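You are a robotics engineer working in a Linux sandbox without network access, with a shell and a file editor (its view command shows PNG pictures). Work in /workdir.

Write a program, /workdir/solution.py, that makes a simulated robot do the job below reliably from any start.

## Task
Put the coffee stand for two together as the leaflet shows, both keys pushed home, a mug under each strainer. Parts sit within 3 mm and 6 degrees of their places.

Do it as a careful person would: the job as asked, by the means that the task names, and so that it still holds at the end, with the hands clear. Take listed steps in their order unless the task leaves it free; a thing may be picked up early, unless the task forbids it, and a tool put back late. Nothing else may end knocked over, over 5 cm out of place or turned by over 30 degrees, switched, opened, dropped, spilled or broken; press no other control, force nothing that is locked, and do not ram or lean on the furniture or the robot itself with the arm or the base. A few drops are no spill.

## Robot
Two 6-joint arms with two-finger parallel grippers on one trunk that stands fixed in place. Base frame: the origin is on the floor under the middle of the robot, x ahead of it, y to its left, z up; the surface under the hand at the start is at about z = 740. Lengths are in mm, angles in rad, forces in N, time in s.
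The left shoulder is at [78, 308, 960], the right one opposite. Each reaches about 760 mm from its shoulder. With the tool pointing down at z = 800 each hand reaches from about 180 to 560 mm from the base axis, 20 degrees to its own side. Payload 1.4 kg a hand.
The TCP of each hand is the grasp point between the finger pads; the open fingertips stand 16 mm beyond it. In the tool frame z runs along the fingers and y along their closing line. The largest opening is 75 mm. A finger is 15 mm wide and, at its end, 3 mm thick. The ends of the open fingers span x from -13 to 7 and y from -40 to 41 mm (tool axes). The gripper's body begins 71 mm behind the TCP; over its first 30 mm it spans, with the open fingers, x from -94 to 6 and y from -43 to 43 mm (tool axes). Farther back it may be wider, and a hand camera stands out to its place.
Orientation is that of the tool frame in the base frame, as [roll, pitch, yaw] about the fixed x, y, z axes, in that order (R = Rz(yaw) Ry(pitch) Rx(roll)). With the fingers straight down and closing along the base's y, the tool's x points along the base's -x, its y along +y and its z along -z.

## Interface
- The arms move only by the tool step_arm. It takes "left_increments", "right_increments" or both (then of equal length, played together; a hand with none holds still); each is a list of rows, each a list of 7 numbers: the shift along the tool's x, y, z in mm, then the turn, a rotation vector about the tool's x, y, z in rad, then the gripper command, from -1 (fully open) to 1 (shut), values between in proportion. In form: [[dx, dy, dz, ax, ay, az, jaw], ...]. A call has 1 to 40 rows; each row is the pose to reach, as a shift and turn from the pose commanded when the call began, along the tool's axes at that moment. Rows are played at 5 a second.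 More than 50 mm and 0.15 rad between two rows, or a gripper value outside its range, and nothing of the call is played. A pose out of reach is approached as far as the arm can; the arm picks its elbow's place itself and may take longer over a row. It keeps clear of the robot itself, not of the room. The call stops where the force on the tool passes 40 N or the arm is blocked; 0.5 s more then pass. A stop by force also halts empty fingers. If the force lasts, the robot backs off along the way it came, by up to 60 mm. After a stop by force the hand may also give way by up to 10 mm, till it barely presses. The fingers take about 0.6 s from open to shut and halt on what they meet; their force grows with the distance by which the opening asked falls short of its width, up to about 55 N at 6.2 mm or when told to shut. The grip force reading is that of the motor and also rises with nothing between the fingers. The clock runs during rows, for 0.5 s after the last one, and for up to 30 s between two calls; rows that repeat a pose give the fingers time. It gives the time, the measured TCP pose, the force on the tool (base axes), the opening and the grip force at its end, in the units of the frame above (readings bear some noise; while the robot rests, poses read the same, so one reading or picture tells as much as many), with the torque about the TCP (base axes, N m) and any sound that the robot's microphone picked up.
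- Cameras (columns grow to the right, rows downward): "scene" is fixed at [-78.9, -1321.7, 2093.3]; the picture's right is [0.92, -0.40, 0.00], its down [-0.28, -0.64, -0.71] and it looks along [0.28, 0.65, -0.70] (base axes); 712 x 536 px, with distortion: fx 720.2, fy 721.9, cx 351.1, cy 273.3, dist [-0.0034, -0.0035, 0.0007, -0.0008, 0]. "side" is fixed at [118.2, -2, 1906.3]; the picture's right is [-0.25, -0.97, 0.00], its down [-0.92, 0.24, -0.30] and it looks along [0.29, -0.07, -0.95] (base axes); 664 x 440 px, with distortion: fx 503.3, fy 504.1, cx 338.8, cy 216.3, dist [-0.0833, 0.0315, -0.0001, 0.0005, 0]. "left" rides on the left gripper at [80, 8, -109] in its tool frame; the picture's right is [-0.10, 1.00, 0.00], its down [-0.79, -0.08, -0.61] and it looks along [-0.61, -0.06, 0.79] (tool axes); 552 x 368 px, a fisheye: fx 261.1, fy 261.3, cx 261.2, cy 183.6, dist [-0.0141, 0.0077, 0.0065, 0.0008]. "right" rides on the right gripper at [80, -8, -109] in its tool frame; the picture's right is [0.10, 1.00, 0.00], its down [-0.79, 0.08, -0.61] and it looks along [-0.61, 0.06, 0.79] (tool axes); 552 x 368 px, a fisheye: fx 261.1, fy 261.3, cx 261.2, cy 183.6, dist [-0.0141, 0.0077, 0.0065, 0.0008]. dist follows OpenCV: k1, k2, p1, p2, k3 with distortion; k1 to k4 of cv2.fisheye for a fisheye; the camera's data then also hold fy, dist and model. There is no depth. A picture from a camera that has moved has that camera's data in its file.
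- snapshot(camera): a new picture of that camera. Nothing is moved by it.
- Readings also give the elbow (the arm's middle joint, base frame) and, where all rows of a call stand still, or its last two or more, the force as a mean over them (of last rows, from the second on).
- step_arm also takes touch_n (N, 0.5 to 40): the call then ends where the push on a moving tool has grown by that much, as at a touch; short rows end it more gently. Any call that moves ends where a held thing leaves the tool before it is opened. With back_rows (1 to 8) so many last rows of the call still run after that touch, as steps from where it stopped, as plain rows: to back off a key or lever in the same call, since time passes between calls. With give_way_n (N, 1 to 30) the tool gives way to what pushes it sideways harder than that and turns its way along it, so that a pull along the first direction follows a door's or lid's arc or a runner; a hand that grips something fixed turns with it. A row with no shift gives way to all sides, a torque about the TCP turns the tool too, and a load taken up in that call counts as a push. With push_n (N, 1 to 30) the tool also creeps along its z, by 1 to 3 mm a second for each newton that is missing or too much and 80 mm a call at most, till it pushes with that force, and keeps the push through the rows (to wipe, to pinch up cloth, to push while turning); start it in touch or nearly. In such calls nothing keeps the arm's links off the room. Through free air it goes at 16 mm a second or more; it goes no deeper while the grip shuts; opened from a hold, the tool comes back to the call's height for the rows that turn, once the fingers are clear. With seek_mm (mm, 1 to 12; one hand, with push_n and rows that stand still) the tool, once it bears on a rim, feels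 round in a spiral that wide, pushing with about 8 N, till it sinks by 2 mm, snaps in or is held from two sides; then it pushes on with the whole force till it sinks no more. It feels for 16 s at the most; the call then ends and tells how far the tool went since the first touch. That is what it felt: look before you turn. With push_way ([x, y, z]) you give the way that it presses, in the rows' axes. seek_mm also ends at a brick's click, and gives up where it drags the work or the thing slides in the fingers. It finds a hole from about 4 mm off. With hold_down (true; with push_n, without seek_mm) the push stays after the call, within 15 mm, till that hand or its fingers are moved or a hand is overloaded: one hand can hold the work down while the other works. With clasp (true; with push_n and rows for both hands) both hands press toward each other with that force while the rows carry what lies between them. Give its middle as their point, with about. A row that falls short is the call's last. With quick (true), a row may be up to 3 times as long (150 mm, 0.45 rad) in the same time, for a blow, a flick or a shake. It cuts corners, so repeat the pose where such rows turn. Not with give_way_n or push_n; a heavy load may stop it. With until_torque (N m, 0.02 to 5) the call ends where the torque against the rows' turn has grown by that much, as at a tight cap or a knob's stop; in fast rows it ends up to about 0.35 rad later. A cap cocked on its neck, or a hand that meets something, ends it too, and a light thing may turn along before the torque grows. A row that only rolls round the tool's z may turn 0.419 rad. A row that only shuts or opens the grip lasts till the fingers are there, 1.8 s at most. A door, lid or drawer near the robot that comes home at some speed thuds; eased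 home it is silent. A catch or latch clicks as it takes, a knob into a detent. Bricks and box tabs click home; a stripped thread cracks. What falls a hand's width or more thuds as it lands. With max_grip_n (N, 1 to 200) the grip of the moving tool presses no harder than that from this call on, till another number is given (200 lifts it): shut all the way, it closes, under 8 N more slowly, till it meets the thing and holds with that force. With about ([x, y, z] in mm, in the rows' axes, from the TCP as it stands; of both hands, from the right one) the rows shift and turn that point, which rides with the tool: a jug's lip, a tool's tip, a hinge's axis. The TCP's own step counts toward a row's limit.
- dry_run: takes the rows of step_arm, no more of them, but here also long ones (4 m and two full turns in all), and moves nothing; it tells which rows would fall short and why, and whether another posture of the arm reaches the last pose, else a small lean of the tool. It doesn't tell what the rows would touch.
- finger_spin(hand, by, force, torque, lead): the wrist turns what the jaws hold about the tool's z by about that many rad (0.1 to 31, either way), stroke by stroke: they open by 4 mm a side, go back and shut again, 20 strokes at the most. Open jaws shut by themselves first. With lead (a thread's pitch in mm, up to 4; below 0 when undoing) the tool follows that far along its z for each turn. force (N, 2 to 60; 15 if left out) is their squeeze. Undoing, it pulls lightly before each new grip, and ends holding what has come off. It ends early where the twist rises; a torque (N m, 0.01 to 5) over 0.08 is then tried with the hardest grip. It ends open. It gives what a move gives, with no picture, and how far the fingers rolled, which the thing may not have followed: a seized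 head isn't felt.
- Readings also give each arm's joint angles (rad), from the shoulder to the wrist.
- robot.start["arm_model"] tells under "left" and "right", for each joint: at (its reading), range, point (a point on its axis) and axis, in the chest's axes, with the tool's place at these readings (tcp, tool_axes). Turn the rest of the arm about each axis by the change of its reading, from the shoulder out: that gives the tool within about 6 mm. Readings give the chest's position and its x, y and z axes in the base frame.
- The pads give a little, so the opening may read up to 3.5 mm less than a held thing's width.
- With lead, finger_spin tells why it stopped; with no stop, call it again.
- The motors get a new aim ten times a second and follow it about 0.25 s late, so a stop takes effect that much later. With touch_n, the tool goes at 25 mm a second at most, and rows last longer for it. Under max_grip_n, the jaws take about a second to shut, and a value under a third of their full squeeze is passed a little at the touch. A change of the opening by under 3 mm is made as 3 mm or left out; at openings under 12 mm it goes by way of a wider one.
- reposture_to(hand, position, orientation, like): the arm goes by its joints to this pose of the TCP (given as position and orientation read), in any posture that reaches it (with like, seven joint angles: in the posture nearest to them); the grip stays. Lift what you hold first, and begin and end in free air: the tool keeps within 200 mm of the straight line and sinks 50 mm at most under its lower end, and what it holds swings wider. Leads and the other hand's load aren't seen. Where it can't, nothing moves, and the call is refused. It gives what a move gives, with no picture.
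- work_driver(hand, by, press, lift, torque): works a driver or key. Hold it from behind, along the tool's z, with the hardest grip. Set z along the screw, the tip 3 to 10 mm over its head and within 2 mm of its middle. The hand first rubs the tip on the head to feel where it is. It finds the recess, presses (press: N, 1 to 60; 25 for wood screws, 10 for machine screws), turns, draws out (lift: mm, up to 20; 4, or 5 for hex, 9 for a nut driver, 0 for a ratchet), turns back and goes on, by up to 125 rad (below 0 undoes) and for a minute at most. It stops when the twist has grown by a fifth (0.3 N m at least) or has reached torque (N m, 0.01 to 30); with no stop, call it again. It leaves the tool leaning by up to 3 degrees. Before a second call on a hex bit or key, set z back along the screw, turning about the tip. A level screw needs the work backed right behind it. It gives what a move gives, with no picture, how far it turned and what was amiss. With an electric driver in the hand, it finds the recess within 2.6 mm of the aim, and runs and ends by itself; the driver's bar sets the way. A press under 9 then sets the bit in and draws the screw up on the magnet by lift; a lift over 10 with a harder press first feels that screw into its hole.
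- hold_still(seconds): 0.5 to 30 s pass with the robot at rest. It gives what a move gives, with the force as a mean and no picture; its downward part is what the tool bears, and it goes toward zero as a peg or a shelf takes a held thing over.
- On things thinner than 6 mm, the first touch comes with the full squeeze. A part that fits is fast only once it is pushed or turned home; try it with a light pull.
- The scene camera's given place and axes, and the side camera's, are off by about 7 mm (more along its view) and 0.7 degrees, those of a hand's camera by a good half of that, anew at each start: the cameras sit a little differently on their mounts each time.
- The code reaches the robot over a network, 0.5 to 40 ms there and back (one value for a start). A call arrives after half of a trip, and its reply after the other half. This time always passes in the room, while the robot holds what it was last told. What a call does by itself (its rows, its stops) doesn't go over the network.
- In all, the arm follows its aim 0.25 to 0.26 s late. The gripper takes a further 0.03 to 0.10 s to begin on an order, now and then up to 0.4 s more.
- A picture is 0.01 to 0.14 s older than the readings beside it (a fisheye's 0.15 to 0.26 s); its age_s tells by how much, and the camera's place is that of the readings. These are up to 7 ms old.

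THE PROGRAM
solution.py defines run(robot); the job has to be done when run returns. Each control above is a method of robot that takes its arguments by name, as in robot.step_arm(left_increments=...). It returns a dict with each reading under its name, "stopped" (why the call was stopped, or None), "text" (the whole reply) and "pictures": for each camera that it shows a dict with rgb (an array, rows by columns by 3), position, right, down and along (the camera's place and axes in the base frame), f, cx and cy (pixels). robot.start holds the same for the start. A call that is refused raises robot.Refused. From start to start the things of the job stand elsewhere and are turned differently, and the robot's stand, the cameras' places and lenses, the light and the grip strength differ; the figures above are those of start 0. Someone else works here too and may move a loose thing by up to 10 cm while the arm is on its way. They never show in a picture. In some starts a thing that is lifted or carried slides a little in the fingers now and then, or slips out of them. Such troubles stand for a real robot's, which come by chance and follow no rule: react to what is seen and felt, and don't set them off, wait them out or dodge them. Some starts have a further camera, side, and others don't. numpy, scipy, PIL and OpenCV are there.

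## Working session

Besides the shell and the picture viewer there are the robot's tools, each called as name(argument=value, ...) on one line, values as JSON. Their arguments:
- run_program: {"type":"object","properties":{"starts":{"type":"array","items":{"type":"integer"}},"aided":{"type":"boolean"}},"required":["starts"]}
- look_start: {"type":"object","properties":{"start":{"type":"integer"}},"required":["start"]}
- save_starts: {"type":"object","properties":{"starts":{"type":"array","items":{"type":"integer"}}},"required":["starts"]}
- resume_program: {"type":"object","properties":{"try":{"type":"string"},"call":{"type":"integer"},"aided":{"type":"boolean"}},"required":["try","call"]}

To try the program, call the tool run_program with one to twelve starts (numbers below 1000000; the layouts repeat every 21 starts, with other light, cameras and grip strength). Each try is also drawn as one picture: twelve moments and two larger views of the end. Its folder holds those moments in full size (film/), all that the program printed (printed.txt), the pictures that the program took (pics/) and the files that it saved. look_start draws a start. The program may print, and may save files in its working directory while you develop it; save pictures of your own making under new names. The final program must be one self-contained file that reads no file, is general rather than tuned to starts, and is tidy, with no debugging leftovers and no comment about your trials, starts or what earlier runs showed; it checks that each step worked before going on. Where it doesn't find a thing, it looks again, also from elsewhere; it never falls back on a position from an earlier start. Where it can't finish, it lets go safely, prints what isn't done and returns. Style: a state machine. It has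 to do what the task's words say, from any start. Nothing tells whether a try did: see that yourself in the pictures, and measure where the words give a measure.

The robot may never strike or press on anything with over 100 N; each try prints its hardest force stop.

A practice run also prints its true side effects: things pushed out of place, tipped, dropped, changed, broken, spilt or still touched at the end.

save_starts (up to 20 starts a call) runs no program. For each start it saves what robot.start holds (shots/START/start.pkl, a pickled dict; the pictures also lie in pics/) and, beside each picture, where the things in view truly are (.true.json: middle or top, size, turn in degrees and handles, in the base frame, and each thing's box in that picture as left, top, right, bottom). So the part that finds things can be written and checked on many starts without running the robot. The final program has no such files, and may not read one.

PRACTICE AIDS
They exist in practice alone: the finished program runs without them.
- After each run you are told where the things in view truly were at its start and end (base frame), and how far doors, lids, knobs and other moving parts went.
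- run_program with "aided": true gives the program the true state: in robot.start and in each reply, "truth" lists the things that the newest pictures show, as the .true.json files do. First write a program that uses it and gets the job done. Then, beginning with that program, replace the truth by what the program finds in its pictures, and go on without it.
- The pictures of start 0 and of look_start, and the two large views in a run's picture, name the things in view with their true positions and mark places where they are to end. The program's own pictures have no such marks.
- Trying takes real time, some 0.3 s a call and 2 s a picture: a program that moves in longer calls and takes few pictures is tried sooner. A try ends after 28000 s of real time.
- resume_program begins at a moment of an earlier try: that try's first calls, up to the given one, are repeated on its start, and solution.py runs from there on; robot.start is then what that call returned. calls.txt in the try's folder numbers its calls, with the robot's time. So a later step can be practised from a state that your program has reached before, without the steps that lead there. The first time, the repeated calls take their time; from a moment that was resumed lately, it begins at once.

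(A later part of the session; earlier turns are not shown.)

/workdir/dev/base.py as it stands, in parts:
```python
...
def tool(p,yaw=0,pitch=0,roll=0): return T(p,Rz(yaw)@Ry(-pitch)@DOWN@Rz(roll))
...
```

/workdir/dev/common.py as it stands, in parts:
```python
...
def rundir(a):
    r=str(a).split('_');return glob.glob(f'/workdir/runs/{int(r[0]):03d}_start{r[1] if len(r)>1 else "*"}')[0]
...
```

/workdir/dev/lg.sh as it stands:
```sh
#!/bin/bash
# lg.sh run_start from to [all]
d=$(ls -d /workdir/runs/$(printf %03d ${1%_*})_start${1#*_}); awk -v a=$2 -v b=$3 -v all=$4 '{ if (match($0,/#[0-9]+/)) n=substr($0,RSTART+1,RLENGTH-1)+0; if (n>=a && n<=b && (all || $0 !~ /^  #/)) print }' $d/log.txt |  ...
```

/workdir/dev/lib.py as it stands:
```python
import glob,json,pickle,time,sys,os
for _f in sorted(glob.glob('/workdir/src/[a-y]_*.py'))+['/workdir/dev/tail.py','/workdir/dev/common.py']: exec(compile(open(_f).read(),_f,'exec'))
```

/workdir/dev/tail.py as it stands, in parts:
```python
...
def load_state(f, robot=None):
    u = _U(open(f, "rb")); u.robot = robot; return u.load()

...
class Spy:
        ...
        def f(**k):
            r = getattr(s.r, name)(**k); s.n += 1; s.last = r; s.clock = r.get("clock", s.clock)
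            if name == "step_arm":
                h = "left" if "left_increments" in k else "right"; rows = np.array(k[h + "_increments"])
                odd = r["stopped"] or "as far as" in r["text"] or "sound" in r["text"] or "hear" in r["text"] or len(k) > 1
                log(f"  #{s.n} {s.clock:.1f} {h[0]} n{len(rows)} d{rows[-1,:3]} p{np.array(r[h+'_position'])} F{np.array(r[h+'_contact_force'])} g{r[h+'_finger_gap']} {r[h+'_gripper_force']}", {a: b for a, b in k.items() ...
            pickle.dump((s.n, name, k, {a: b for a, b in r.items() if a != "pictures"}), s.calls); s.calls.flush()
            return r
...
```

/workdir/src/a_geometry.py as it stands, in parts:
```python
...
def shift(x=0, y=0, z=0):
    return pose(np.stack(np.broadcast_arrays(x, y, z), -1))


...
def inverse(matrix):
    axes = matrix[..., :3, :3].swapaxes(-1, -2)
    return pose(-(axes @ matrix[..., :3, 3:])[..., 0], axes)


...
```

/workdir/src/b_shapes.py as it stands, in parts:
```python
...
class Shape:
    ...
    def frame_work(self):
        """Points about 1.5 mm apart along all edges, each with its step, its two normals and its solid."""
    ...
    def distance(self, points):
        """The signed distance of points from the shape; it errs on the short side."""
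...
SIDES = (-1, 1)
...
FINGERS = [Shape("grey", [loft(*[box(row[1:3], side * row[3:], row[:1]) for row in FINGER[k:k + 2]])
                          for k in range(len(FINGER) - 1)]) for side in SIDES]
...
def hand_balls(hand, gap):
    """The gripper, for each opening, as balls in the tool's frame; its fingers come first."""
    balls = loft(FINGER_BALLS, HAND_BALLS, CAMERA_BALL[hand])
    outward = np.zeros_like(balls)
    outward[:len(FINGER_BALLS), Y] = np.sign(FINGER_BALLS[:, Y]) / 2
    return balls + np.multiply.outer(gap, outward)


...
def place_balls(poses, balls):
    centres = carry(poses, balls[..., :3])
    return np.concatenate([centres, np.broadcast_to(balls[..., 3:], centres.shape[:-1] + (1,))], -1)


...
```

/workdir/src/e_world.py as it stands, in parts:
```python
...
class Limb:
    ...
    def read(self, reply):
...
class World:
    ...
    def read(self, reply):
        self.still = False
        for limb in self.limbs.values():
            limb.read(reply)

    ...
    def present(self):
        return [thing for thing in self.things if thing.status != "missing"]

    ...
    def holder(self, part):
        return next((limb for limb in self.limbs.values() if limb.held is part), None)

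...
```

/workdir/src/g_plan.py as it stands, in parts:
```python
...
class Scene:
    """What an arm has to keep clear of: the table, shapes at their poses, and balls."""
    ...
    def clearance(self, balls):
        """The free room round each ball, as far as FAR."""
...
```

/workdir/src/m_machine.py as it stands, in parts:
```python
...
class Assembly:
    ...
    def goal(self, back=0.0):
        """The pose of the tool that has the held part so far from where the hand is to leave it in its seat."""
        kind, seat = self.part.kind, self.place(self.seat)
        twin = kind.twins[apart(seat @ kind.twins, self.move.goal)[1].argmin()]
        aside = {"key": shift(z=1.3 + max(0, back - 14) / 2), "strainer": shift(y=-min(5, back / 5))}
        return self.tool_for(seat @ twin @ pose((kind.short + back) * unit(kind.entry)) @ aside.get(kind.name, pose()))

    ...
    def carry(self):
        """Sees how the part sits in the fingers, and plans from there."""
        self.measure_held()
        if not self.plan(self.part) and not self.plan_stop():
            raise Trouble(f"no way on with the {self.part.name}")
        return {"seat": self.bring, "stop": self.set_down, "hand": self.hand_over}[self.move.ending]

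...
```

```bash
cd /workdir && W=190 dev/lg.sh 22_32 845 874 | grep -v '^!!'; cat dev/t_track.py; python3 - <<'EOF'
import cv2,numpy as np,glob
d='/workdir/runs/022_start32/ov/'
fs=[f for f in sorted(glob.glob(d+'*.jpg')) if 855<=int(f[-8:-4])<=892];print(fs)
ims=[cv2.resize(cv2.imread(f),(900,600)) for f in fs[-4:]]
cv2.imwrite('/workdir/tmp/v.jpg',np.vstack([np.hstack(ims[:2]),np.hstack(ims[2:])]))
EOF
```

```text
STATE #845 t=1003 real=1243 carry key
LOOK #847 right 1.9s key:0.67/99 | 
 key held in base [-160.1 -325.9 22.9 0.4 -1.8 19.2] sd [2.48 1.01 1.74 0.94 1.55 0.82] off grasp [-0.5 0.1 1.2 -0.1 -1.6 0.1]
 TRUTH [-160.5 -324.6 32.] yaw 19.0 tilt 0 est-truth [0.1 -1.4 0.9] base [421.0, -279.0] -135.0
PLAN key 0.0s right w18 tcp[-11.4 -0.1 19.5] z[-0.45 -0. -0.89] > seat [514.6 -178.8 962.3] cost 1.6
STATE #847 t=1004 real=1245 bring key
LOOK #852 right 1.9s boa:0.88/131 key:0.73/70 pos:0.85/78 cre:0.78/45 | key~7
 key held in base [-174.4 -1.3 228.9 -0.1 13.9 -0.] sd [2.64 0.44 2.1 1.01 1.76 0.82] off grasp [0.9 -0. 1.8 -0.2 12.4 -0.1]
 TRUTH [-168.3 -1.4 239.] yaw 0.0 tilt 2 est-truth [-3.7 0.1 -0.4] base [421.0, -279.0] -135.0
LOOK #857 left 1.8s pos:0.78/144 boa:0.76/89 bas:0.63/75 lea:0.59/62 key:0.53/27 dis:0.75/18 | key~5
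 key held in base [-170.7 -1.1 231.7 -0.2 11.8 0.1] sd [0.69 0.46 0.46 1. 1.3 0.82] off grasp [-0. 0.1 5.3 -0.2 10.2 -0.]
 TRUTH [-169. -0.7 239.] yaw 0.0 tilt 2 est-truth [0.4 -0.3 2.5] base [421.0, -279.0] -135.0
STATE #857 t=1018 real=1262 line_up key
LOOK #866 right 2.4s boa:0.50/139 key:0.66/90 pos:0.33/84 cre:0.24/48 | key~6
 key held in base [-181.1 7.8 221.6 3.5 4.5 0.2] sd [1.26 0.54 1.21 0.94 1.42 0.74] off grasp [-1.3 0.1 4.7 -0.3 7.3 -0.]
 TRUTH [-176.1 7.8 232.] yaw 0.0 tilt 5 est-truth [-4.2 -0.6 -0.5] base [421.0, -279.0] -135.0
LOOK #867 left 1.6s pos:0.36/143 boa:0.51/89 bas:0.66/77 lea:0.65/65 key:0.66/39 dis:0.77/19 | 
 key held in base [-178.1 7.9 223.4 3.5 2.6 0.] sd [0.57 0.51 0.42 0.93 1.16 0.74] off grasp [-2.4 0.2 7. -0.2 5.5 -0.1]
 TRUTH [-176.1 7.8 232.] yaw 0.0 tilt 5 est-truth [-1.6 -0.5 1.3] base [421.0, -279.0] -135.0
STATE #867 t=1026 real=1278 insert key
# t_track.py run_start part [from] : true places of a kind of part in the base's frame, whenever they change
exec(open('/workdir/dev/lib.py').read())
for r in sys.argv[2:]:
    d=rundir(r);last={};B=None;out=r+':'
    for k,name,a,rep in calls(d+'/calls.pkl'):
        tr=rep.get('truth');tr=tr if isinstance(tr,list) else (tr or {}).get('things',[])
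        for t in tr:
            if t['name']=='stand base': B=pose([*t['centre'][:2],740])@turn(Z,t['yaw']);y0=t['yaw']
        for t in tr:
            if NAMES.get(t['name'])==sys.argv[1] and B is not None:
                c=carry(inverse(B),[t['centre']])[0]
                if abs(c[1])>50 or abs(c[0])>175: continue
                s=f"({c[0]:.0f},{c[1]:.0f},{c[2]:.0f} y{(t['yaw']-y0+180)%360-180:.0f} t{t['tilt']})"
                if last.get(c[0]>0)!=s: out+=f' #{k}{s}';last[c[0]>0]=s
    print(out[:int(os.environ.get('W',700))])
['/workdir/runs/022_start32/ov/0857.jpg', '/workdir/runs/022_start32/ov/0866.jpg', '/workdir/runs/022_start32/ov/0867.jpg', '/workdir/runs/022_start32/ov/0891.jpg', '/workdir/runs/022_start32/ov/0892.jpg']
```

View /workdir/tmp/v.jpg

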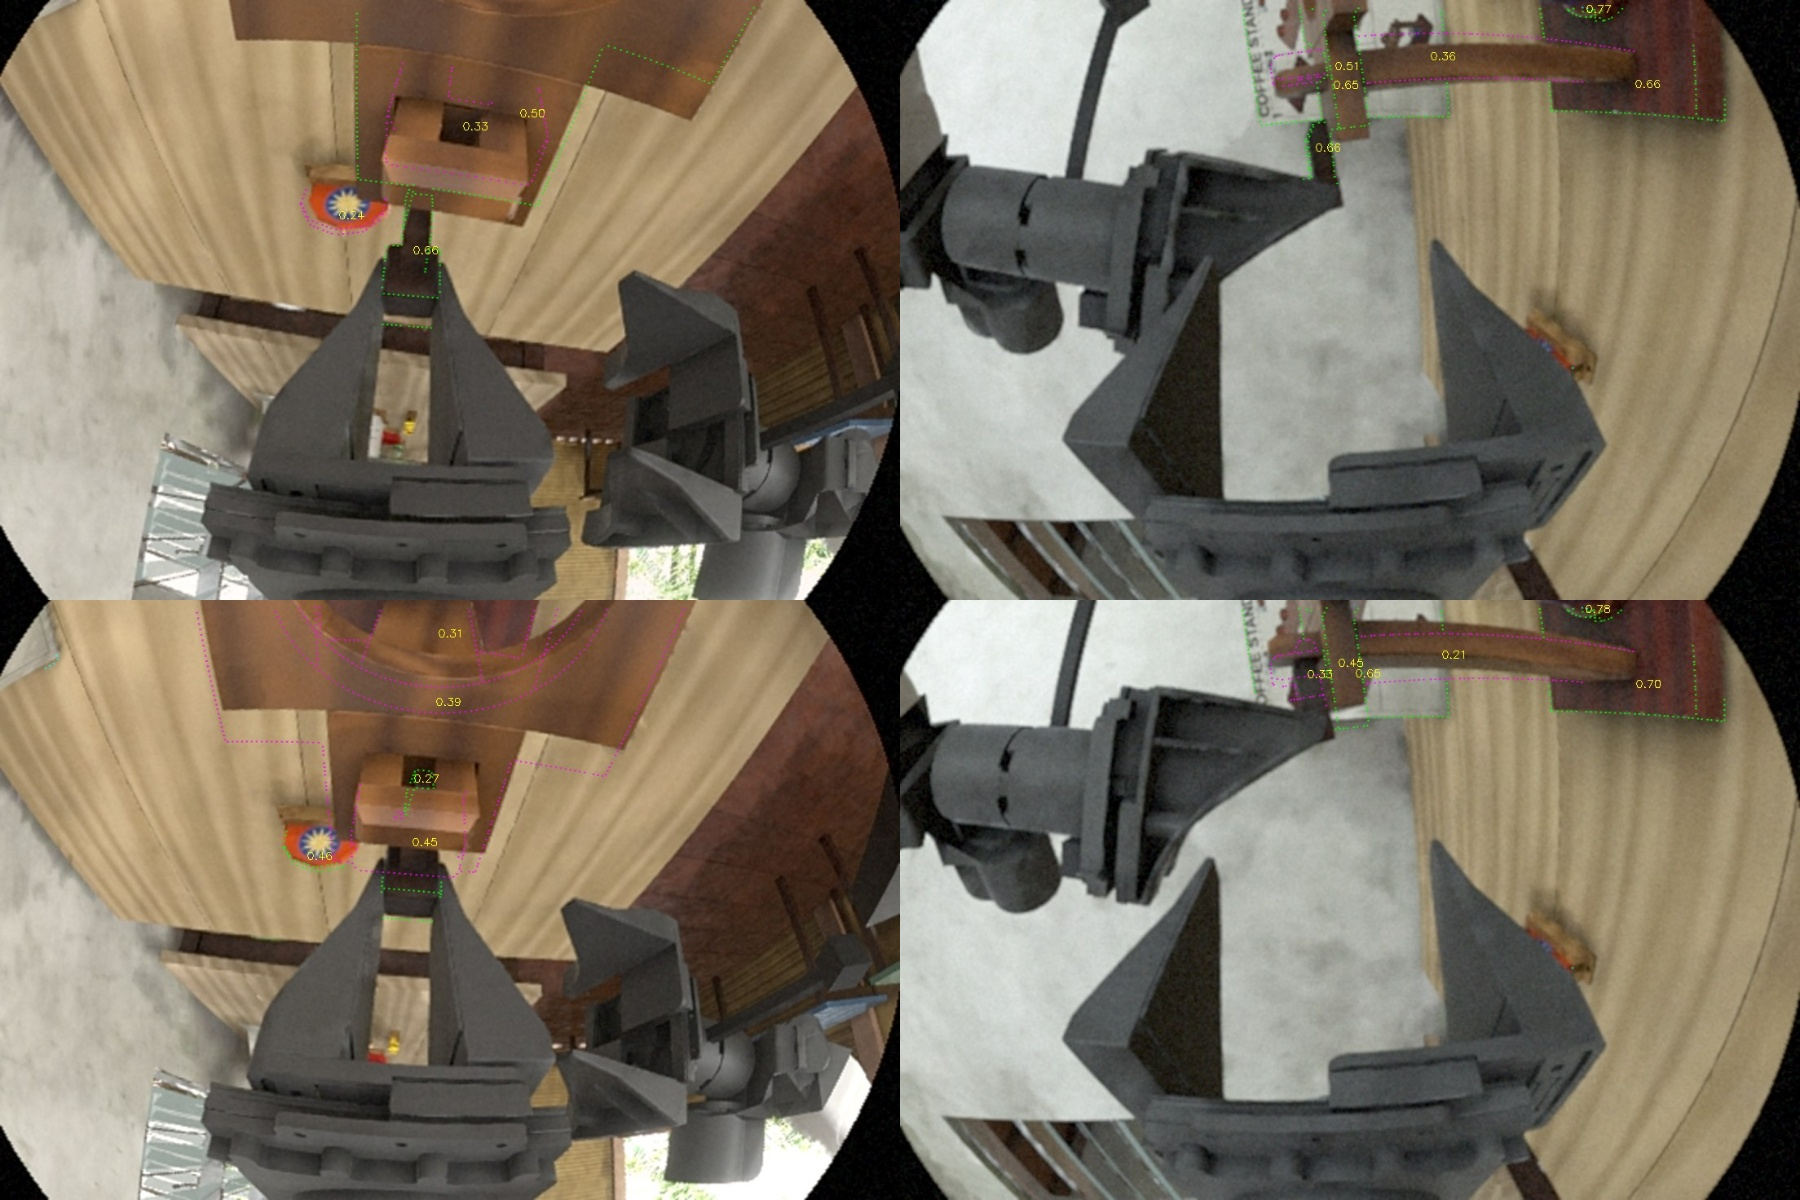

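```bash
cd /workdir && W=170 dev/lg.sh 22_38 935 1050 | grep -v '^!!' | head -48; python3 - <<'EOF'
import cv2,numpy as np,glob
d='/workdir/runs/022_start38/ov/'
fs=[f for f in sorted(glob.glob(d+'*.jpg')) if 940<=int(f[-8:-4])<=1050];print([f[-8:-4] for f in fs])
EOF
```

```text
LOOK #939 left 2.0s boa:0.78/376 bas:0.63/315 pos:0.74/167 mug:0.81/136 mug:0.79/108 lea:0.71/100 dis:0.74/55 dis:0.76/56 pos:0.60/50 key:0.82/36 | 
 key held in base [169.4 -0.4 229.2 0.5 -0. -179.9] sd [0.48 0.47 0.46 0.97 0.99 0.73] off grasp [-0.6 -0.1 -0.4 -0.3 1. 0.1]
 TRUTH [170. -1. 239.] yaw -180.0 tilt 1 est-truth [-0.6 0.6 0.2] base [445.0, -250.0] -90.0
STATE #939 t=1117 real=1332 line_up key
LOOK #942 right 1.6s lea:0.91/117 bas:0.82/89 key:0.72/66 boa:0.72/14 | 
 key held in base [162.6 -1.2 225.8 -0.4 -0.3 -179.9] sd [0.57 0.41 1.23 0.93 1.13 0.64] off grasp [-0.5 -0.1 -0.6 -0.2 1.4 0.]
 TRUTH [163. -1. 236.] yaw -180.0 tilt 1 est-truth [-0.4 -0.2 -0.2] base [445.0, -250.0] -90.0
LOOK #943 left 1.5s boa:0.77/370 bas:0.62/314 pos:0.75/167 mug:0.80/137 mug:0.80/109 lea:0.71/96 dis:0.78/57 dis:0.75/55 pos:0.57/50 key:0.76/31 | 
 key held in base [162.7 -1.2 225.9 0.4 -0.4 -179.9] sd [0.45 0.4 0.41 0.92 0.93 0.64] off grasp [-0.5 -0.1 -0.3 -0.2 0.9 0.1]
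 TRUTH [163. -1. 236.] yaw -180.0 tilt 1 est-truth [-0.4 -0.2 -0.1] base [445.0, -250.0] -90.0
STATE #943 t=1119 real=1337 insert key
STATE #957 t=1130 real=1354 line_up key
LOOK #964 right 2.1s lea:0.90/118 bas:0.80/102 key:0.69/64 boa:0.00/7 | 
 key held in base [160.7 0.3 225.3 -1.3 0.3 -179.8] sd [0.67 0.5 1.29 0.89 1.15 0.62] off grasp [-0.5 -0.1 -0.5 -0.2 1.1 0.1]
 TRUTH [161. 0. 235.] yaw -180.0 tilt 1 est-truth [-0.2 0.2 0.3] base [445.0, -250.0] -90.0
LOOK #965 left 1.6s boa:0.79/368 bas:0.63/311 pos:0.76/166 mug:0.80/138 mug:0.77/111 lea:0.68/95 dis:0.82/57 dis:0.78/57 pos:0.64/50 key:0.77/27 | 
 key held in base [161. -0.1 225.7 -0.5 0.3 -179.8] sd [0.52 0.45 0.43 0.88 0.96 0.6] off grasp [-0.8 -0. 0.1 -0.2 0.6 0.2]
 TRUTH [161. 0. 235.] yaw -180.0 tilt 1 est-truth [0.1 -0.1 0.7] base [445.0, -250.0] -90.0
STATE #965 t=1135 real=1363 insert key
LOOK #988 right 2.1s lea:0.91/117 bas:0.80/75 boa:0.28/59 key:0.70/54 | 
 key held in base [142.4 0. 225.9 -4.1 0.2 179.6] sd [0.67 0.44 1.31 0.85 1.33 0.59] off grasp [-0.6 -0.1 -0. -0.3 0.3 0.2]
 TRUTH [142. 0. 235.] yaw 179.0 tilt 3 est-truth [-0. 0. 0.9] base [445.0, -250.0] -90.0
LOOK #989 left 1.8s boa:0.63/369 bas:0.64/317 pos:0.45/156 mug:0.79/138 mug:0.81/110 lea:0.70/85 dis:0.75/60 dis:0.78/53 pos:0.62/50 key:0.69/21 | 
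 key held in base [142.5 -0.1 226. -4.4 0.2 179.6] sd [0.49 0.42 0.54 0.85 1.09 0.58] off grasp [-0.7 -0.1 0.2 -0.3 0.1 0.2]
 TRUTH [142. 0. 235.] yaw 179.0 tilt 3 est-truth [0.1 -0.1 0.9] base [445.0, -250.0] -90.0
STATE #989 t=1153 real=1389 release key
STATE #997 t=1164 real=1400 check key
LOOK #999 right 1.6s boa:0.77/200 lea:0.92/114 mug:0.83/71 bas:0.76/65 key:0.21/69 pos:0.81/59 dis:0.83/50 mug:0.72/45 | 
 key fitted in base [142.5 -0.1 226. -4.4 0.2 179.6] sd [4.01 1.54 1.51 2. 2. 2.]
 TRUTH [203. 19. 10.] yaw 22.0 tilt 180 est-truth [-60.9 -19.1 225.9] base [445.0, -250.0] -90.0
LOOK #1006 right 1.7s boa:0.74/295 bas:0.65/162 pos:0.62/147 mug:0.76/112 mug:0.78/111 lea:0.62/100 key:0.38/82 pos:0.77/60 dis:0.83/47 dis:0.78/37 | 
 key fitted in base [142.5 -0.1 226. -4.4 0.2 179.6] sd [4.13 1.84 1.54 2.02 2.02 2.83]
 TRUTH [203. 19. 10.] yaw 22.0 tilt 180 est-truth [-60.9 -19.1 225.9] base [445.0, -250.0] -90.0
LOOK #1009 right 1.6s boa:0.73/498 lea:0.66/120 key:0.18/85 str:0.83/100 pos:0.56/75 str:0.80/53 bas:0.86/26 | 
 key fitted in base [142.5 -0.1 226. -4.4 0.2 179.6] sd [4.25 2.09 1.57 2.05 2.04 3.46]
 TRUTH [203. 19. 10.] yaw 22.0 tilt 180 est-truth [-60.9 -19.1 225.9] base [445.0, -250.0] -90.0
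LOOK #1013 right 1.7s boa:0.77/281 pos:0.70/149 mug:0.76/103 lea:0.69/89 bas:0.60/86 mug:0.83/83 key:0.44/76 pos:0.73/62 dis:0.80/29 dis:0.75/25 | 
 key fitted in base [142.5 -0.1 226. -4.4 0.2 179.6] sd [4.37 2.32 1.6 2.07 2.07 4.]
 TRUTH [203. 19. 10.] yaw 22.0 tilt 180 est-truth [-60.9 -19.1 225.9] base [445.0, -250.0] -90.0
TROUBLE the key isn't in its seat
STATE #1013 t=1194 real=1424 recover key
STATE #1013 t=1194 real=1424 choose key
LOOK #1016 side 1.4s boa:0.72/333 lea:0.90/239 bas:0.78/114 str:0.80/76 str:0.79/74 mug:0.82/31 mug:0.80/32 cre:0.78/24 pos:0.77/21 pos:0.70/17 key:0.53/15 | 
LOOK #1017 scene 2.5s boa:0.73/376 lea:0.83/308 bas:0.73/192 str:0.90/68 str:0.86/66 pos:0.83/63 mug:0.81/44 mug:0.72/45 pos:0.82/42 cre:0.89/40 dis:0.73/21 key:0.62/20 d
STATE #1017 t=1201 real=1432 locate key
LOOK #1020 right 3.1s boa:0.76/241 lea:0.63/120 str:0.78/100 pos:0.63/69 str:0.78/54 bas:0.90/18 | 
LOOK #1024 right 5.5s boa:0.74/376 pos:0.72/153 mug:0.77/108 mug:0.82/97 bas:0.63/95 lea:0.73/73 pos:0.76/66 dis:0.78/39 dis:0.81/32 | key:missing>loose
 key loose in base [-723. -196.9 8.6 -52.1 -91.1 91.1] sd [6.15 3.4 12.62 3.11 5.69 2.8]
['0942', '0943', '0964', '0965', '0988', '0989', '0999', '1006', '1009', '1013', '1016', '1017', '1020', '1024', '1029', '1032', '1035', '1038', '1043', '1046', '1049']
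```

```bash
cd /workdir && W=150 dev/lg.sh 22_38 943 997 all | grep '^ #'; grep "^PLAN key" runs/022_start38/log.txt | cut -c1-130; python3 - <<'EOF'
import cv2,numpy as np,glob
d='/workdir/runs/022_start38/ov/'
ims=[cv2.resize(cv2.imread(d+f'{n:04d}.jpg'),(900,600)) for n in (964,965,988,989)]
cv2.imwrite('/workdir/tmp/v.jpg',np.vstack([np.hstack(ims[:2]),np.hstack(ims[2:])]))
EOF
```

```text
 #944 1120.5 r n1 d[-4.1 -1.3 1.1] p[445.8 -422.6 986.4] F[1.3 -0.3 0.6] g16.9 55.2 
 #945 1121.2 r n1 d[-0.3 -0.2 1.] p[446.2 -422.3 984.3] F[1.1 0.1 0.5] g16.9 55.4 
 #946 1122.0 r n1 d[-1.9 0. -0.7] p[446.4 -420.6 984.4] F[-1.8 -0.1 -0.3] g16.9 54.9 
 #947 1122.7 r n1 d[-1.9 0.1 -0.7] p[446.4 -418.7 983.9] F[-0.6 0. -0.1] g16.9 55.3 
 #948 1123.4 r n1 d[-1.8 0.1 -0.9] p[446.5 -416.6 983.9] F[-0.6 -0.5 -0.2] g16.9 55.8 
 #949 1124.2 r n1 d[-3.2 0.2 -1.4] p[446.4 -412.9 984.3] F[-2.7 -1.1 0.2] g16.9 54.9 
 #950 1124.9 r n1 d[-3.2 0.1 -1.3] p[446.6 -410.8 984.8] F[0.1 -1.4 -0.8] g16.9 55.1 
 #951 1125.7 r n1 d[-3.3 0.1 -1.2] p[446.5 -407. 985.2] F[3.4 -0.8 0.7] g16.9 54.1 
 #952 1126.4 r n1 d[-3.3 0.1 -1.1] p[446.4 -404.6 985.6] F[-1.9 -1.5 -1.4] g16.9 54.6 
 #953 1127.1 r n1 d[-3.2 0. -1.1] p[446.4 -404.2 985.7] F[-6.3 -3.3 -0.9] g16.9 55.1 
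 #954 1127.9 r n1 d[-3.2 0. -1.1] p[446. -404.3 986.2] F[-1.2 -3.2 0.] g16.9 54.7 
 #955 1128.6 r n1 d[-3.1 -0. -1.] p[446. -403.9 986.4] F[0.9 -3.5 0.6] g16.9 55.0 
 #956 1129.5 r n1 d[-3. -0. -1.1] p[445.8 -403.4 986.9] F[3.1 -5.2 -0.9] g16.9 55.0 
 #957 1130.4 r n2 d[9.3 0. 3.2] p[446.3 -404.6 986.6] F[0.4 -0.2 1.] g16.9 54.8 
 #958 1131.1 r n1 d[6.5 0. 2.5] p[446.3 -407.7 986.1] F[2.4 -0.4 1.2] g16.9 55.2 
 #959 1131.9 r n1 d[9.3 0.1 3.] p[446.1 -416.4 984.7] F[1.9 -0.3 1.9] g16.9 54.6 
 #960 1132.6 r n1 d[8.7 0. 1.3] p[445.6 -424.3 984.6] F[-5.1 0.9 -2.6] g16.9 54.9 
 #961 1133.6 r n2 d[1.6 -0.3 -1.4] p[446.3 -424.1 985.4] F[-0.3 -0.6 -0.9] g16.9 55.1 
 #962 1134.5 r n2 d[1.5 0.2 -0.9] p[445.8 -424.8 986.3] F[0.2 -0.5 -2.] g16.9 55.1 
 #963 1135.2 r n1 d[0. 0. 0.] p[445.8 -425.3 986.1] F[0.8 0.6 -1.6] g16.9 55.1 
 #966 1137.0 r n1 d[-4.1 -0.3 0.6] p[446. -422.1 986.7] F[-2.5 -0.7 -1.5] g16.9 54.1 
 #967 1137.8 r n1 d[-0.5 -0.1 1.2] p[446.2 -422.3 986.] F[0.2 0. 0.5] g16.9 54.9 
 #968 1138.5 r n1 d[-0.4 0. 0.9] p[445.2 -421.5 985.] F[-2. 0.3 -0.2] g16.9 55.0 
 #969 1139.3 r n1 d[-0.2 -0.4 0.4] p[446.3 -421.7 985.] F[-3.1 -0.6 -1.1] g16.9 55.2 
 #970 1140.0 r n1 d[-0.2 0.1 0.4] p[447.3 -421.4 985.5] F[0.4 0.4 -0.8] g16.9 54.8 
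 #971 1140.8 r n1 d[-0.2 0.6 0.7] p[446.8 -421.5 983.8] F[6.5 0. 2.7] g16.9 55.3 
 #972 1141.5 r n1 d[0.2 0.4 -0.1] p[446.3 -421.9 983.7] F[6.6 0.6 1.5] g16.9 55.8 
 #973 1142.2 r n1 d[-1.8 0.1 -0.9] p[446.6 -420.7 983.4] F[2.7 -0.7 1.3] g16.9 55.3 
 #974 1143.0 r n1 d[0.1 0.3 -0.3] p[446.5 -421. 983.2] F[1.3 -0.4 0.5] g16.9 55.0 
 #975 1143.7 r n1 d[-1.7 0.2 -1.1] p[445.6 -419.9 983.4] F[0.4 0. 0.1] g16.9 55.2 
 #976 1144.5 r n1 d[-1.7 -0.2 -1.] p[445.6 -418.1 983.4] F[0.2 -0.2 -0.6] g16.9 54.6 
 #977 1145.2 r n1 d[-3.1 -0.2 -1.6] p[445.1 -414.4 983.7] F[-0.9 -1.2 -0.9] g16.9 54.6 
 #978 1145.9 r n1 d[-3.2 -0.5 -1.4] p[445.4 -411. 985.2] F[-8.6 -0.2 -3.8] g16.9 54.6 
 #979 1146.7 r n1 d[-3.4 -0.1 -1.1] p[446.3 -407.9 985.7] F[6.9 0.1 2.4] g16.9 55.2 
 #980 1147.4 r n1 d[-3.4 0.1 -1.] p[446. -404.7 985.7] F[3.2 -1.4 0.9] g16.9 54.9 
 #981 1148.2 r n1 d[-3.3 0. -1.1] p[445.8 -404.5 985.7] F[0.5 -2.6 -0.6] g16.9 54.9 
 #982 1148.9 r n1 d[-3.3 0. -1.1] p[446.1 -404. 986.] F[-5.9 -3.8 -3.] g16.9 54.9 
 #983 1149.7 r n1 d[-3. 0.1 -1.] p[445.8 -403.8 986.4] F[0.1 -4.3 -1.7] g16.9 54.7 
 #984 1150.4 r n1 d[-3.1 0. -1.1] p[445.9 -403.2 986.5] F[1.5 -5. -1.5] g16.9 54.4 
 #985 1151.2 r n1 d[-3.1 0. -1.1] p[445.9 -402.8 986.6] F[0.6 -5.6 -1.5] g16.9 54.7 
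 #986 1152.1 r n2 d[12.5 -0.1 4.2] p[446. -404.8 986.8] F[-0.5 -1.2 -0.1] g16.9 54.5 
 #987 1152.8 r n1 d[0. 0. 0.] p[446.1 -404.3 986.8] F[0. -1.2 -0.7] g16.9 55.3 
 #990 1157.7 r n12 d[0. 0. 0.] p[446.9 -402.4 989.1] F[0.8 -0.7 0.9] g23.8 0.2 
 #991 1159.0 r n3 d[0. 0. 0.] p[446.8 -401.3 988.5] F[0.1 -0.3 0.9] g35.9 0.1 {'max_grip_n': 200} 
 #992 1159.8 r n1 d[-5.2 0. -2.] p[446.9 -395. 986.9] F[-1.9 -0.4 -0.1] g35.9 0.1 
 #993 1160.5 r n1 d[-4.4 0.1 -2.8] p[446.4 -389.4 986.7] F[0.5 0. 0.8] g35.9 0.0 
 #994 1161.2 r n1 d[-4.4 -0.3 -2.9] p[447.6 -384. 986.5] F[2.4 -1.1 1.5] g35.9 0.1 
 #995 1162.0 r n1 d[-4.5 0.5 -3.] p[446.6 -378.4 986.3] F[0.7 -0.3 -0.6] g35.9 0.1 
 #996 1163.0 r n2 d[-15.5 -0. -6.3] p[446.2 -360.9 989.5] F[-8.2 -2.1 -2.3] g35.9 0.1 
 #997 1164.0 r n2 d[-15.2 -0.7 -4.8] p[446.5 -345.3 987.1] F[-3.3 -2.1 -1.8] g35.9 0.1 
PLAN key 1.9s None
PLAN key 0.6s None
PLAN key 0.2s right w18 tcp[-8.4  0.  18.7] z[-0.64  0.   -0.77] > seat [ 445.3 -106.9  962. ] cost 3.8
PLAN key 3.4s right w18 tcp[-6.9 -0.2 17.6] z[-0.61 -0.   -0.8 ] > seat [ 445.1 -106.8  962. ] cost 2.8
PLAN key 3.0s left w18 tcp[-23.    0.   19.3] z[ 0.57  0.   -0.82] > stop [360. 134. 740.] cost 10.1
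PLAN key 1.0s left w18 tcp[-23.7   0.1  19. ] z[ 0.62 -0.   -0.79] > stop [ 258. -196.  740.] cost 7.7
PLAN key 0.2s right w18 tcp[-14.    0.   21.9] z[-0.34  0.   -0.94] > seat [ 445.6 -390.8  961.8] cost 3.7
PLAN key 1.1s right w18 tcp[-13.3  -0.   22. ] z[-0.36  0.   -0.93] > seat [ 445.7 -390.7  961.8] cost 3.2
PLAN key 5.0s right w48 tcp[ 0.   9.5 -2.4] z[-0.   -0.71  0.71] > hand [ 383.8 -118.5 1083.5] cost 19.7
PLAN key 7.2s right w48 tcp[-0.   9.3 -1.9] z[ 0.   -0.72  0.69] > hand [ 301.8   -9.8 1080.2] cost 16.4
PLAN key 1.4s left w18 tcp[-18.5  -0.1  23.6] z[ 0.07 -0.   -1.  ] > stop [234. -58. 740.] cost 7.7
PLAN key 0.2s right w18 tcp[-14.    0.   21.9] z[-0.34  0.   -0.94] > seat [ 446.1 -389.9  962. ] cost 5.6
PLAN key 1.8s right w18 tcp[-13.1  -0.2  23. ] z[-0.38 -0.   -0.93] > seat [ 446.2 -389.9  962. ] cost 5.1
PLAN key 3.1s right w48 tcp[ 0.  14.   3.5] z[-0. -1. -0.] > hand [ 303.2  106.3 1071.3] cost 25.5
PLAN key 5.9s right w48 tcp[-0.1 15.3  3.4] z[-0. -1.  0.] > hand [ 380.1 -116.1  992.1] cost 20.5
PLAN key 5.3s None
PLAN key 3.4s left w24 tcp[-13.1  -0.8  29.4] z[-0.74  0.39 -0.55] > stop [ 264. -172.  740.] cost 11.2
PLAN key 5.8s None
PLAN key 5.6s None
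PLAN key 5.3s None
```

View /workdir/tmp/v.jpg

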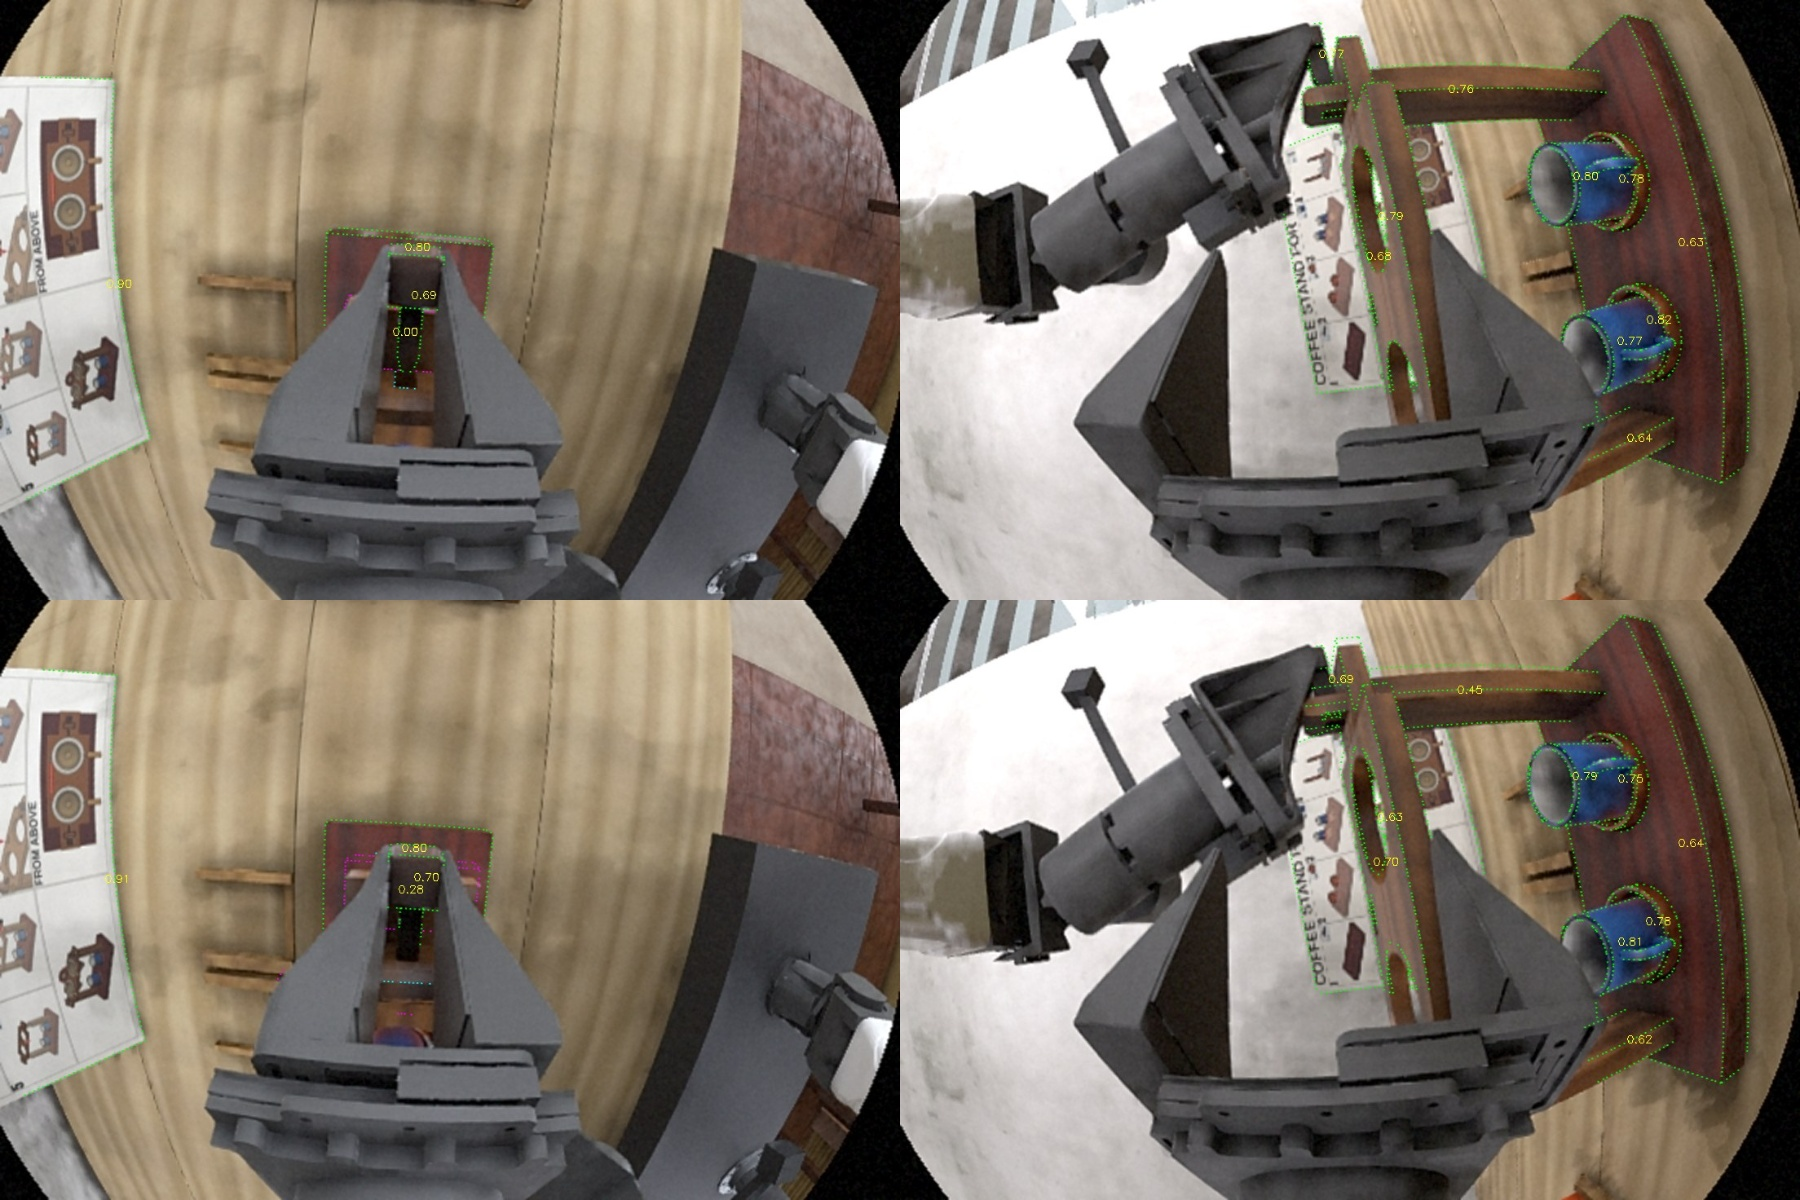

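```bash
cd /workdir && export OMP_NUM_THREADS=1 && cat > tmp/t1.py <<'EOF'
exec(open('/workdir/dev/lib.py').read())
def exact(w,limb,tool):
    out={}
    for side,f in zip(SIDES,FINGERS):
        pts=carry(tool@shift(y=side*limb.gap/2),f.frame_work[:,:3])
        for t in w.present():
            if t.status=='fitted':
                d=t.shape.distance(carry(inverse(t.pose),pts));k=d.argmin()
                if d[k]<6: out[t.name]=min(out.get(t.name,(99,)),(round(d[k],1),tuple(f.frame_work[k,:3].round().tolist())))
    b=place_balls(tool,hand_balls(limb.hand,limb.gap));c=Scene([t for t in w.present() if t.status=='fitted']).clearance(b)
    return out,c.min().round(1)
for r in sys.argv[1:]:
  for f in sorted(glob.glob(rundir(r)+'/ck/*_insert.pkl')):
    m,s=load_state(f)
    if m.part.name not in os.environ.get('P','key'): continue
    limb=m.world.holder(m.part);g=inverse(m.part.frame.local)
    print(r,f[-15:-11],m.goes,'w%.0f'%limb.grasp.widths,'tcp',g[:3,3].round(1),'z',g[:3,2].round(2),'x',g[:3,0].round(2),*exact(m.world,limb,m.goal()))
EOF
python3 tmp/t1.py 22_38 22_32 22_2 22_40 22_41 22_43 22_45 22_27 22_1
```

```text
22_38 0804 1 w18 tcp [-8.1  0.2 17.6] z [-0.63 -0.   -0.77] x [ 0.77  0.01 -0.63] {'board': (np.float64(2.7), (6.0, -1.0, 16.0)), 'post': (np.float64(5.1), (7.0, 1.0, -19.0))} 2.2
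22_38 0943 1 w18 tcp [-13.4  -0.1  22.1] z [-0.36  0.   -0.93] x [-0.93  0.    0.36] {'post': (np.float64(-2.2), (-26.0, -1.0, -9.0))} -1.0
22_38 0965 2 w18 tcp [-13.3  -0.   21.6] z [-0.35  0.   -0.94] x [-0.94  0.    0.35] {'post': (np.float64(-2.5), (-26.0, -1.0, -9.0))} -1.2
22_38 1223 1 w18 tcp [-12.6  -0.1  21.3] z [-0.37  0.   -0.93] x [-0.93  0.    0.37] {'post': (np.float64(-3.5), (-26.0, -1.0, -9.0))} -1.8
22_38 1245 2 w18 tcp [-12.5  -0.1  21.1] z [-0.38  0.   -0.93] x [-0.93  0.    0.38] {'board': (np.float64(5.8), (-5.0, -3.0, 16.0)), 'post': (np.float64(-3.7), (-26.0, -1.0, -9.0))} -1.8
22_32 0723 1 w18 tcp [-19.8  -0.2  21.3] z [ 0.07  0.01 -1.  ] x [-1.   -0.   -0.07] {} 6.2
22_32 0867 1 w18 tcp [-15.6  -0.2  15.2] z [-0.33 -0.   -0.94] x [ 0.94  0.   -0.33] {'board': (np.float64(-0.7), (6.0, 3.0, 16.0))} -1.2
22_2 0687 1 w24 tcp [-18.3  -3.   20.4] z [ 0.25  0.23 -0.94] x [-0.71 -0.62 -0.34] {'board': (np.float64(4.7), (6.0, -3.0, 16.0))} 4.4
22_2 0831 1 w18 tcp [-20.   -0.   21.1] z [ 0.52 -0.   -0.86] x [ 0.86 -0.01  0.52] {} 5.5
22_40 0808 1 w24 tcp [-18.8  -3.7  18. ] z [ 0.33  0.31 -0.89] x [-0.66 -0.59 -0.45] {'board': (np.float64(2.6), (6.0, -3.0, 16.0))} 2.2
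22_40 0953 1 w18 tcp [-18.9  -0.   20.9] z [ 0.45 -0.   -0.89] x [ 0.89 -0.    0.45] {'board': (np.float64(5.4), (-5.0, -1.0, 16.0))} 4.8
22_41 0700 1 w18 tcp [-19.   -0.1  19.6] z [ 0.53 -0.   -0.85] x [ 0.85 -0.01  0.53] {'board': (np.float64(4.2), (-5.0, 3.0, 16.0))} 3.6
22_41 0849 1 w24 tcp [-20.8   5.1  19.9] z [ 0.32 -0.29 -0.9 ] x [-0.68  0.59 -0.43] {'board': (np.float64(4.1), (6.0, 3.0, 16.0))} 3.8
22_43 0865 1 w18 tcp [-18.4   0.2  18.4] z [ 0.37 -0.   -0.93] x [ 0.93 -0.    0.37] {'board': (np.float64(3.2), (-5.0, 3.0, 16.0))} 2.7
22_43 1010 1 w18 tcp [-23.4  -0.1  19. ] z [ 0.65 -0.   -0.76] x [-0.76  0.   -0.65] {'board': (np.float64(4.3), (6.0, -3.0, 16.0))} 3.8
22_45 0791 1 w18 tcp [-19.8   0.1  19.6] z [ 0.45  0.01 -0.89] x [ 0.89 -0.    0.45] {'board': (np.float64(4.0), (-5.0, 3.0, 16.0))} 3.4
22_45 1046 1 w24 tcp [-23.    6.4  14.2] z [ 0.69 -0.62 -0.37] x [-0.27  0.26 -0.93] {'board': (np.float64(4.6), (6.0, 1.0, 16.0))} 3.7
22_27 0768 1 w24 tcp [-12.9  -2.   22.3] z [-0.13  0.12 -0.98] x [ 0.73 -0.65 -0.18] {} 6.4
22_27 0903 1 w18 tcp [-8.8 -0.1 19.3] z [-0.51 -0.   -0.86] x [ 0.86  0.01 -0.51] {'board': (np.float64(3.5), (6.0, 3.0, 16.0))} 3.1
22_1 0724 1 w18 tcp [-18.8  -0.   22.1] z [ 0.34  0.   -0.94] x [0.94 0.   0.34] {} 6.2
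22_1 0871 1 w18 tcp [-18.2  -0.3  18.8] z [ 0.31  0.01 -0.95] x [0.95 0.01 0.31] {'board': (np.float64(3.4), (-5.0, 3.0, 16.0))} 2.9
```

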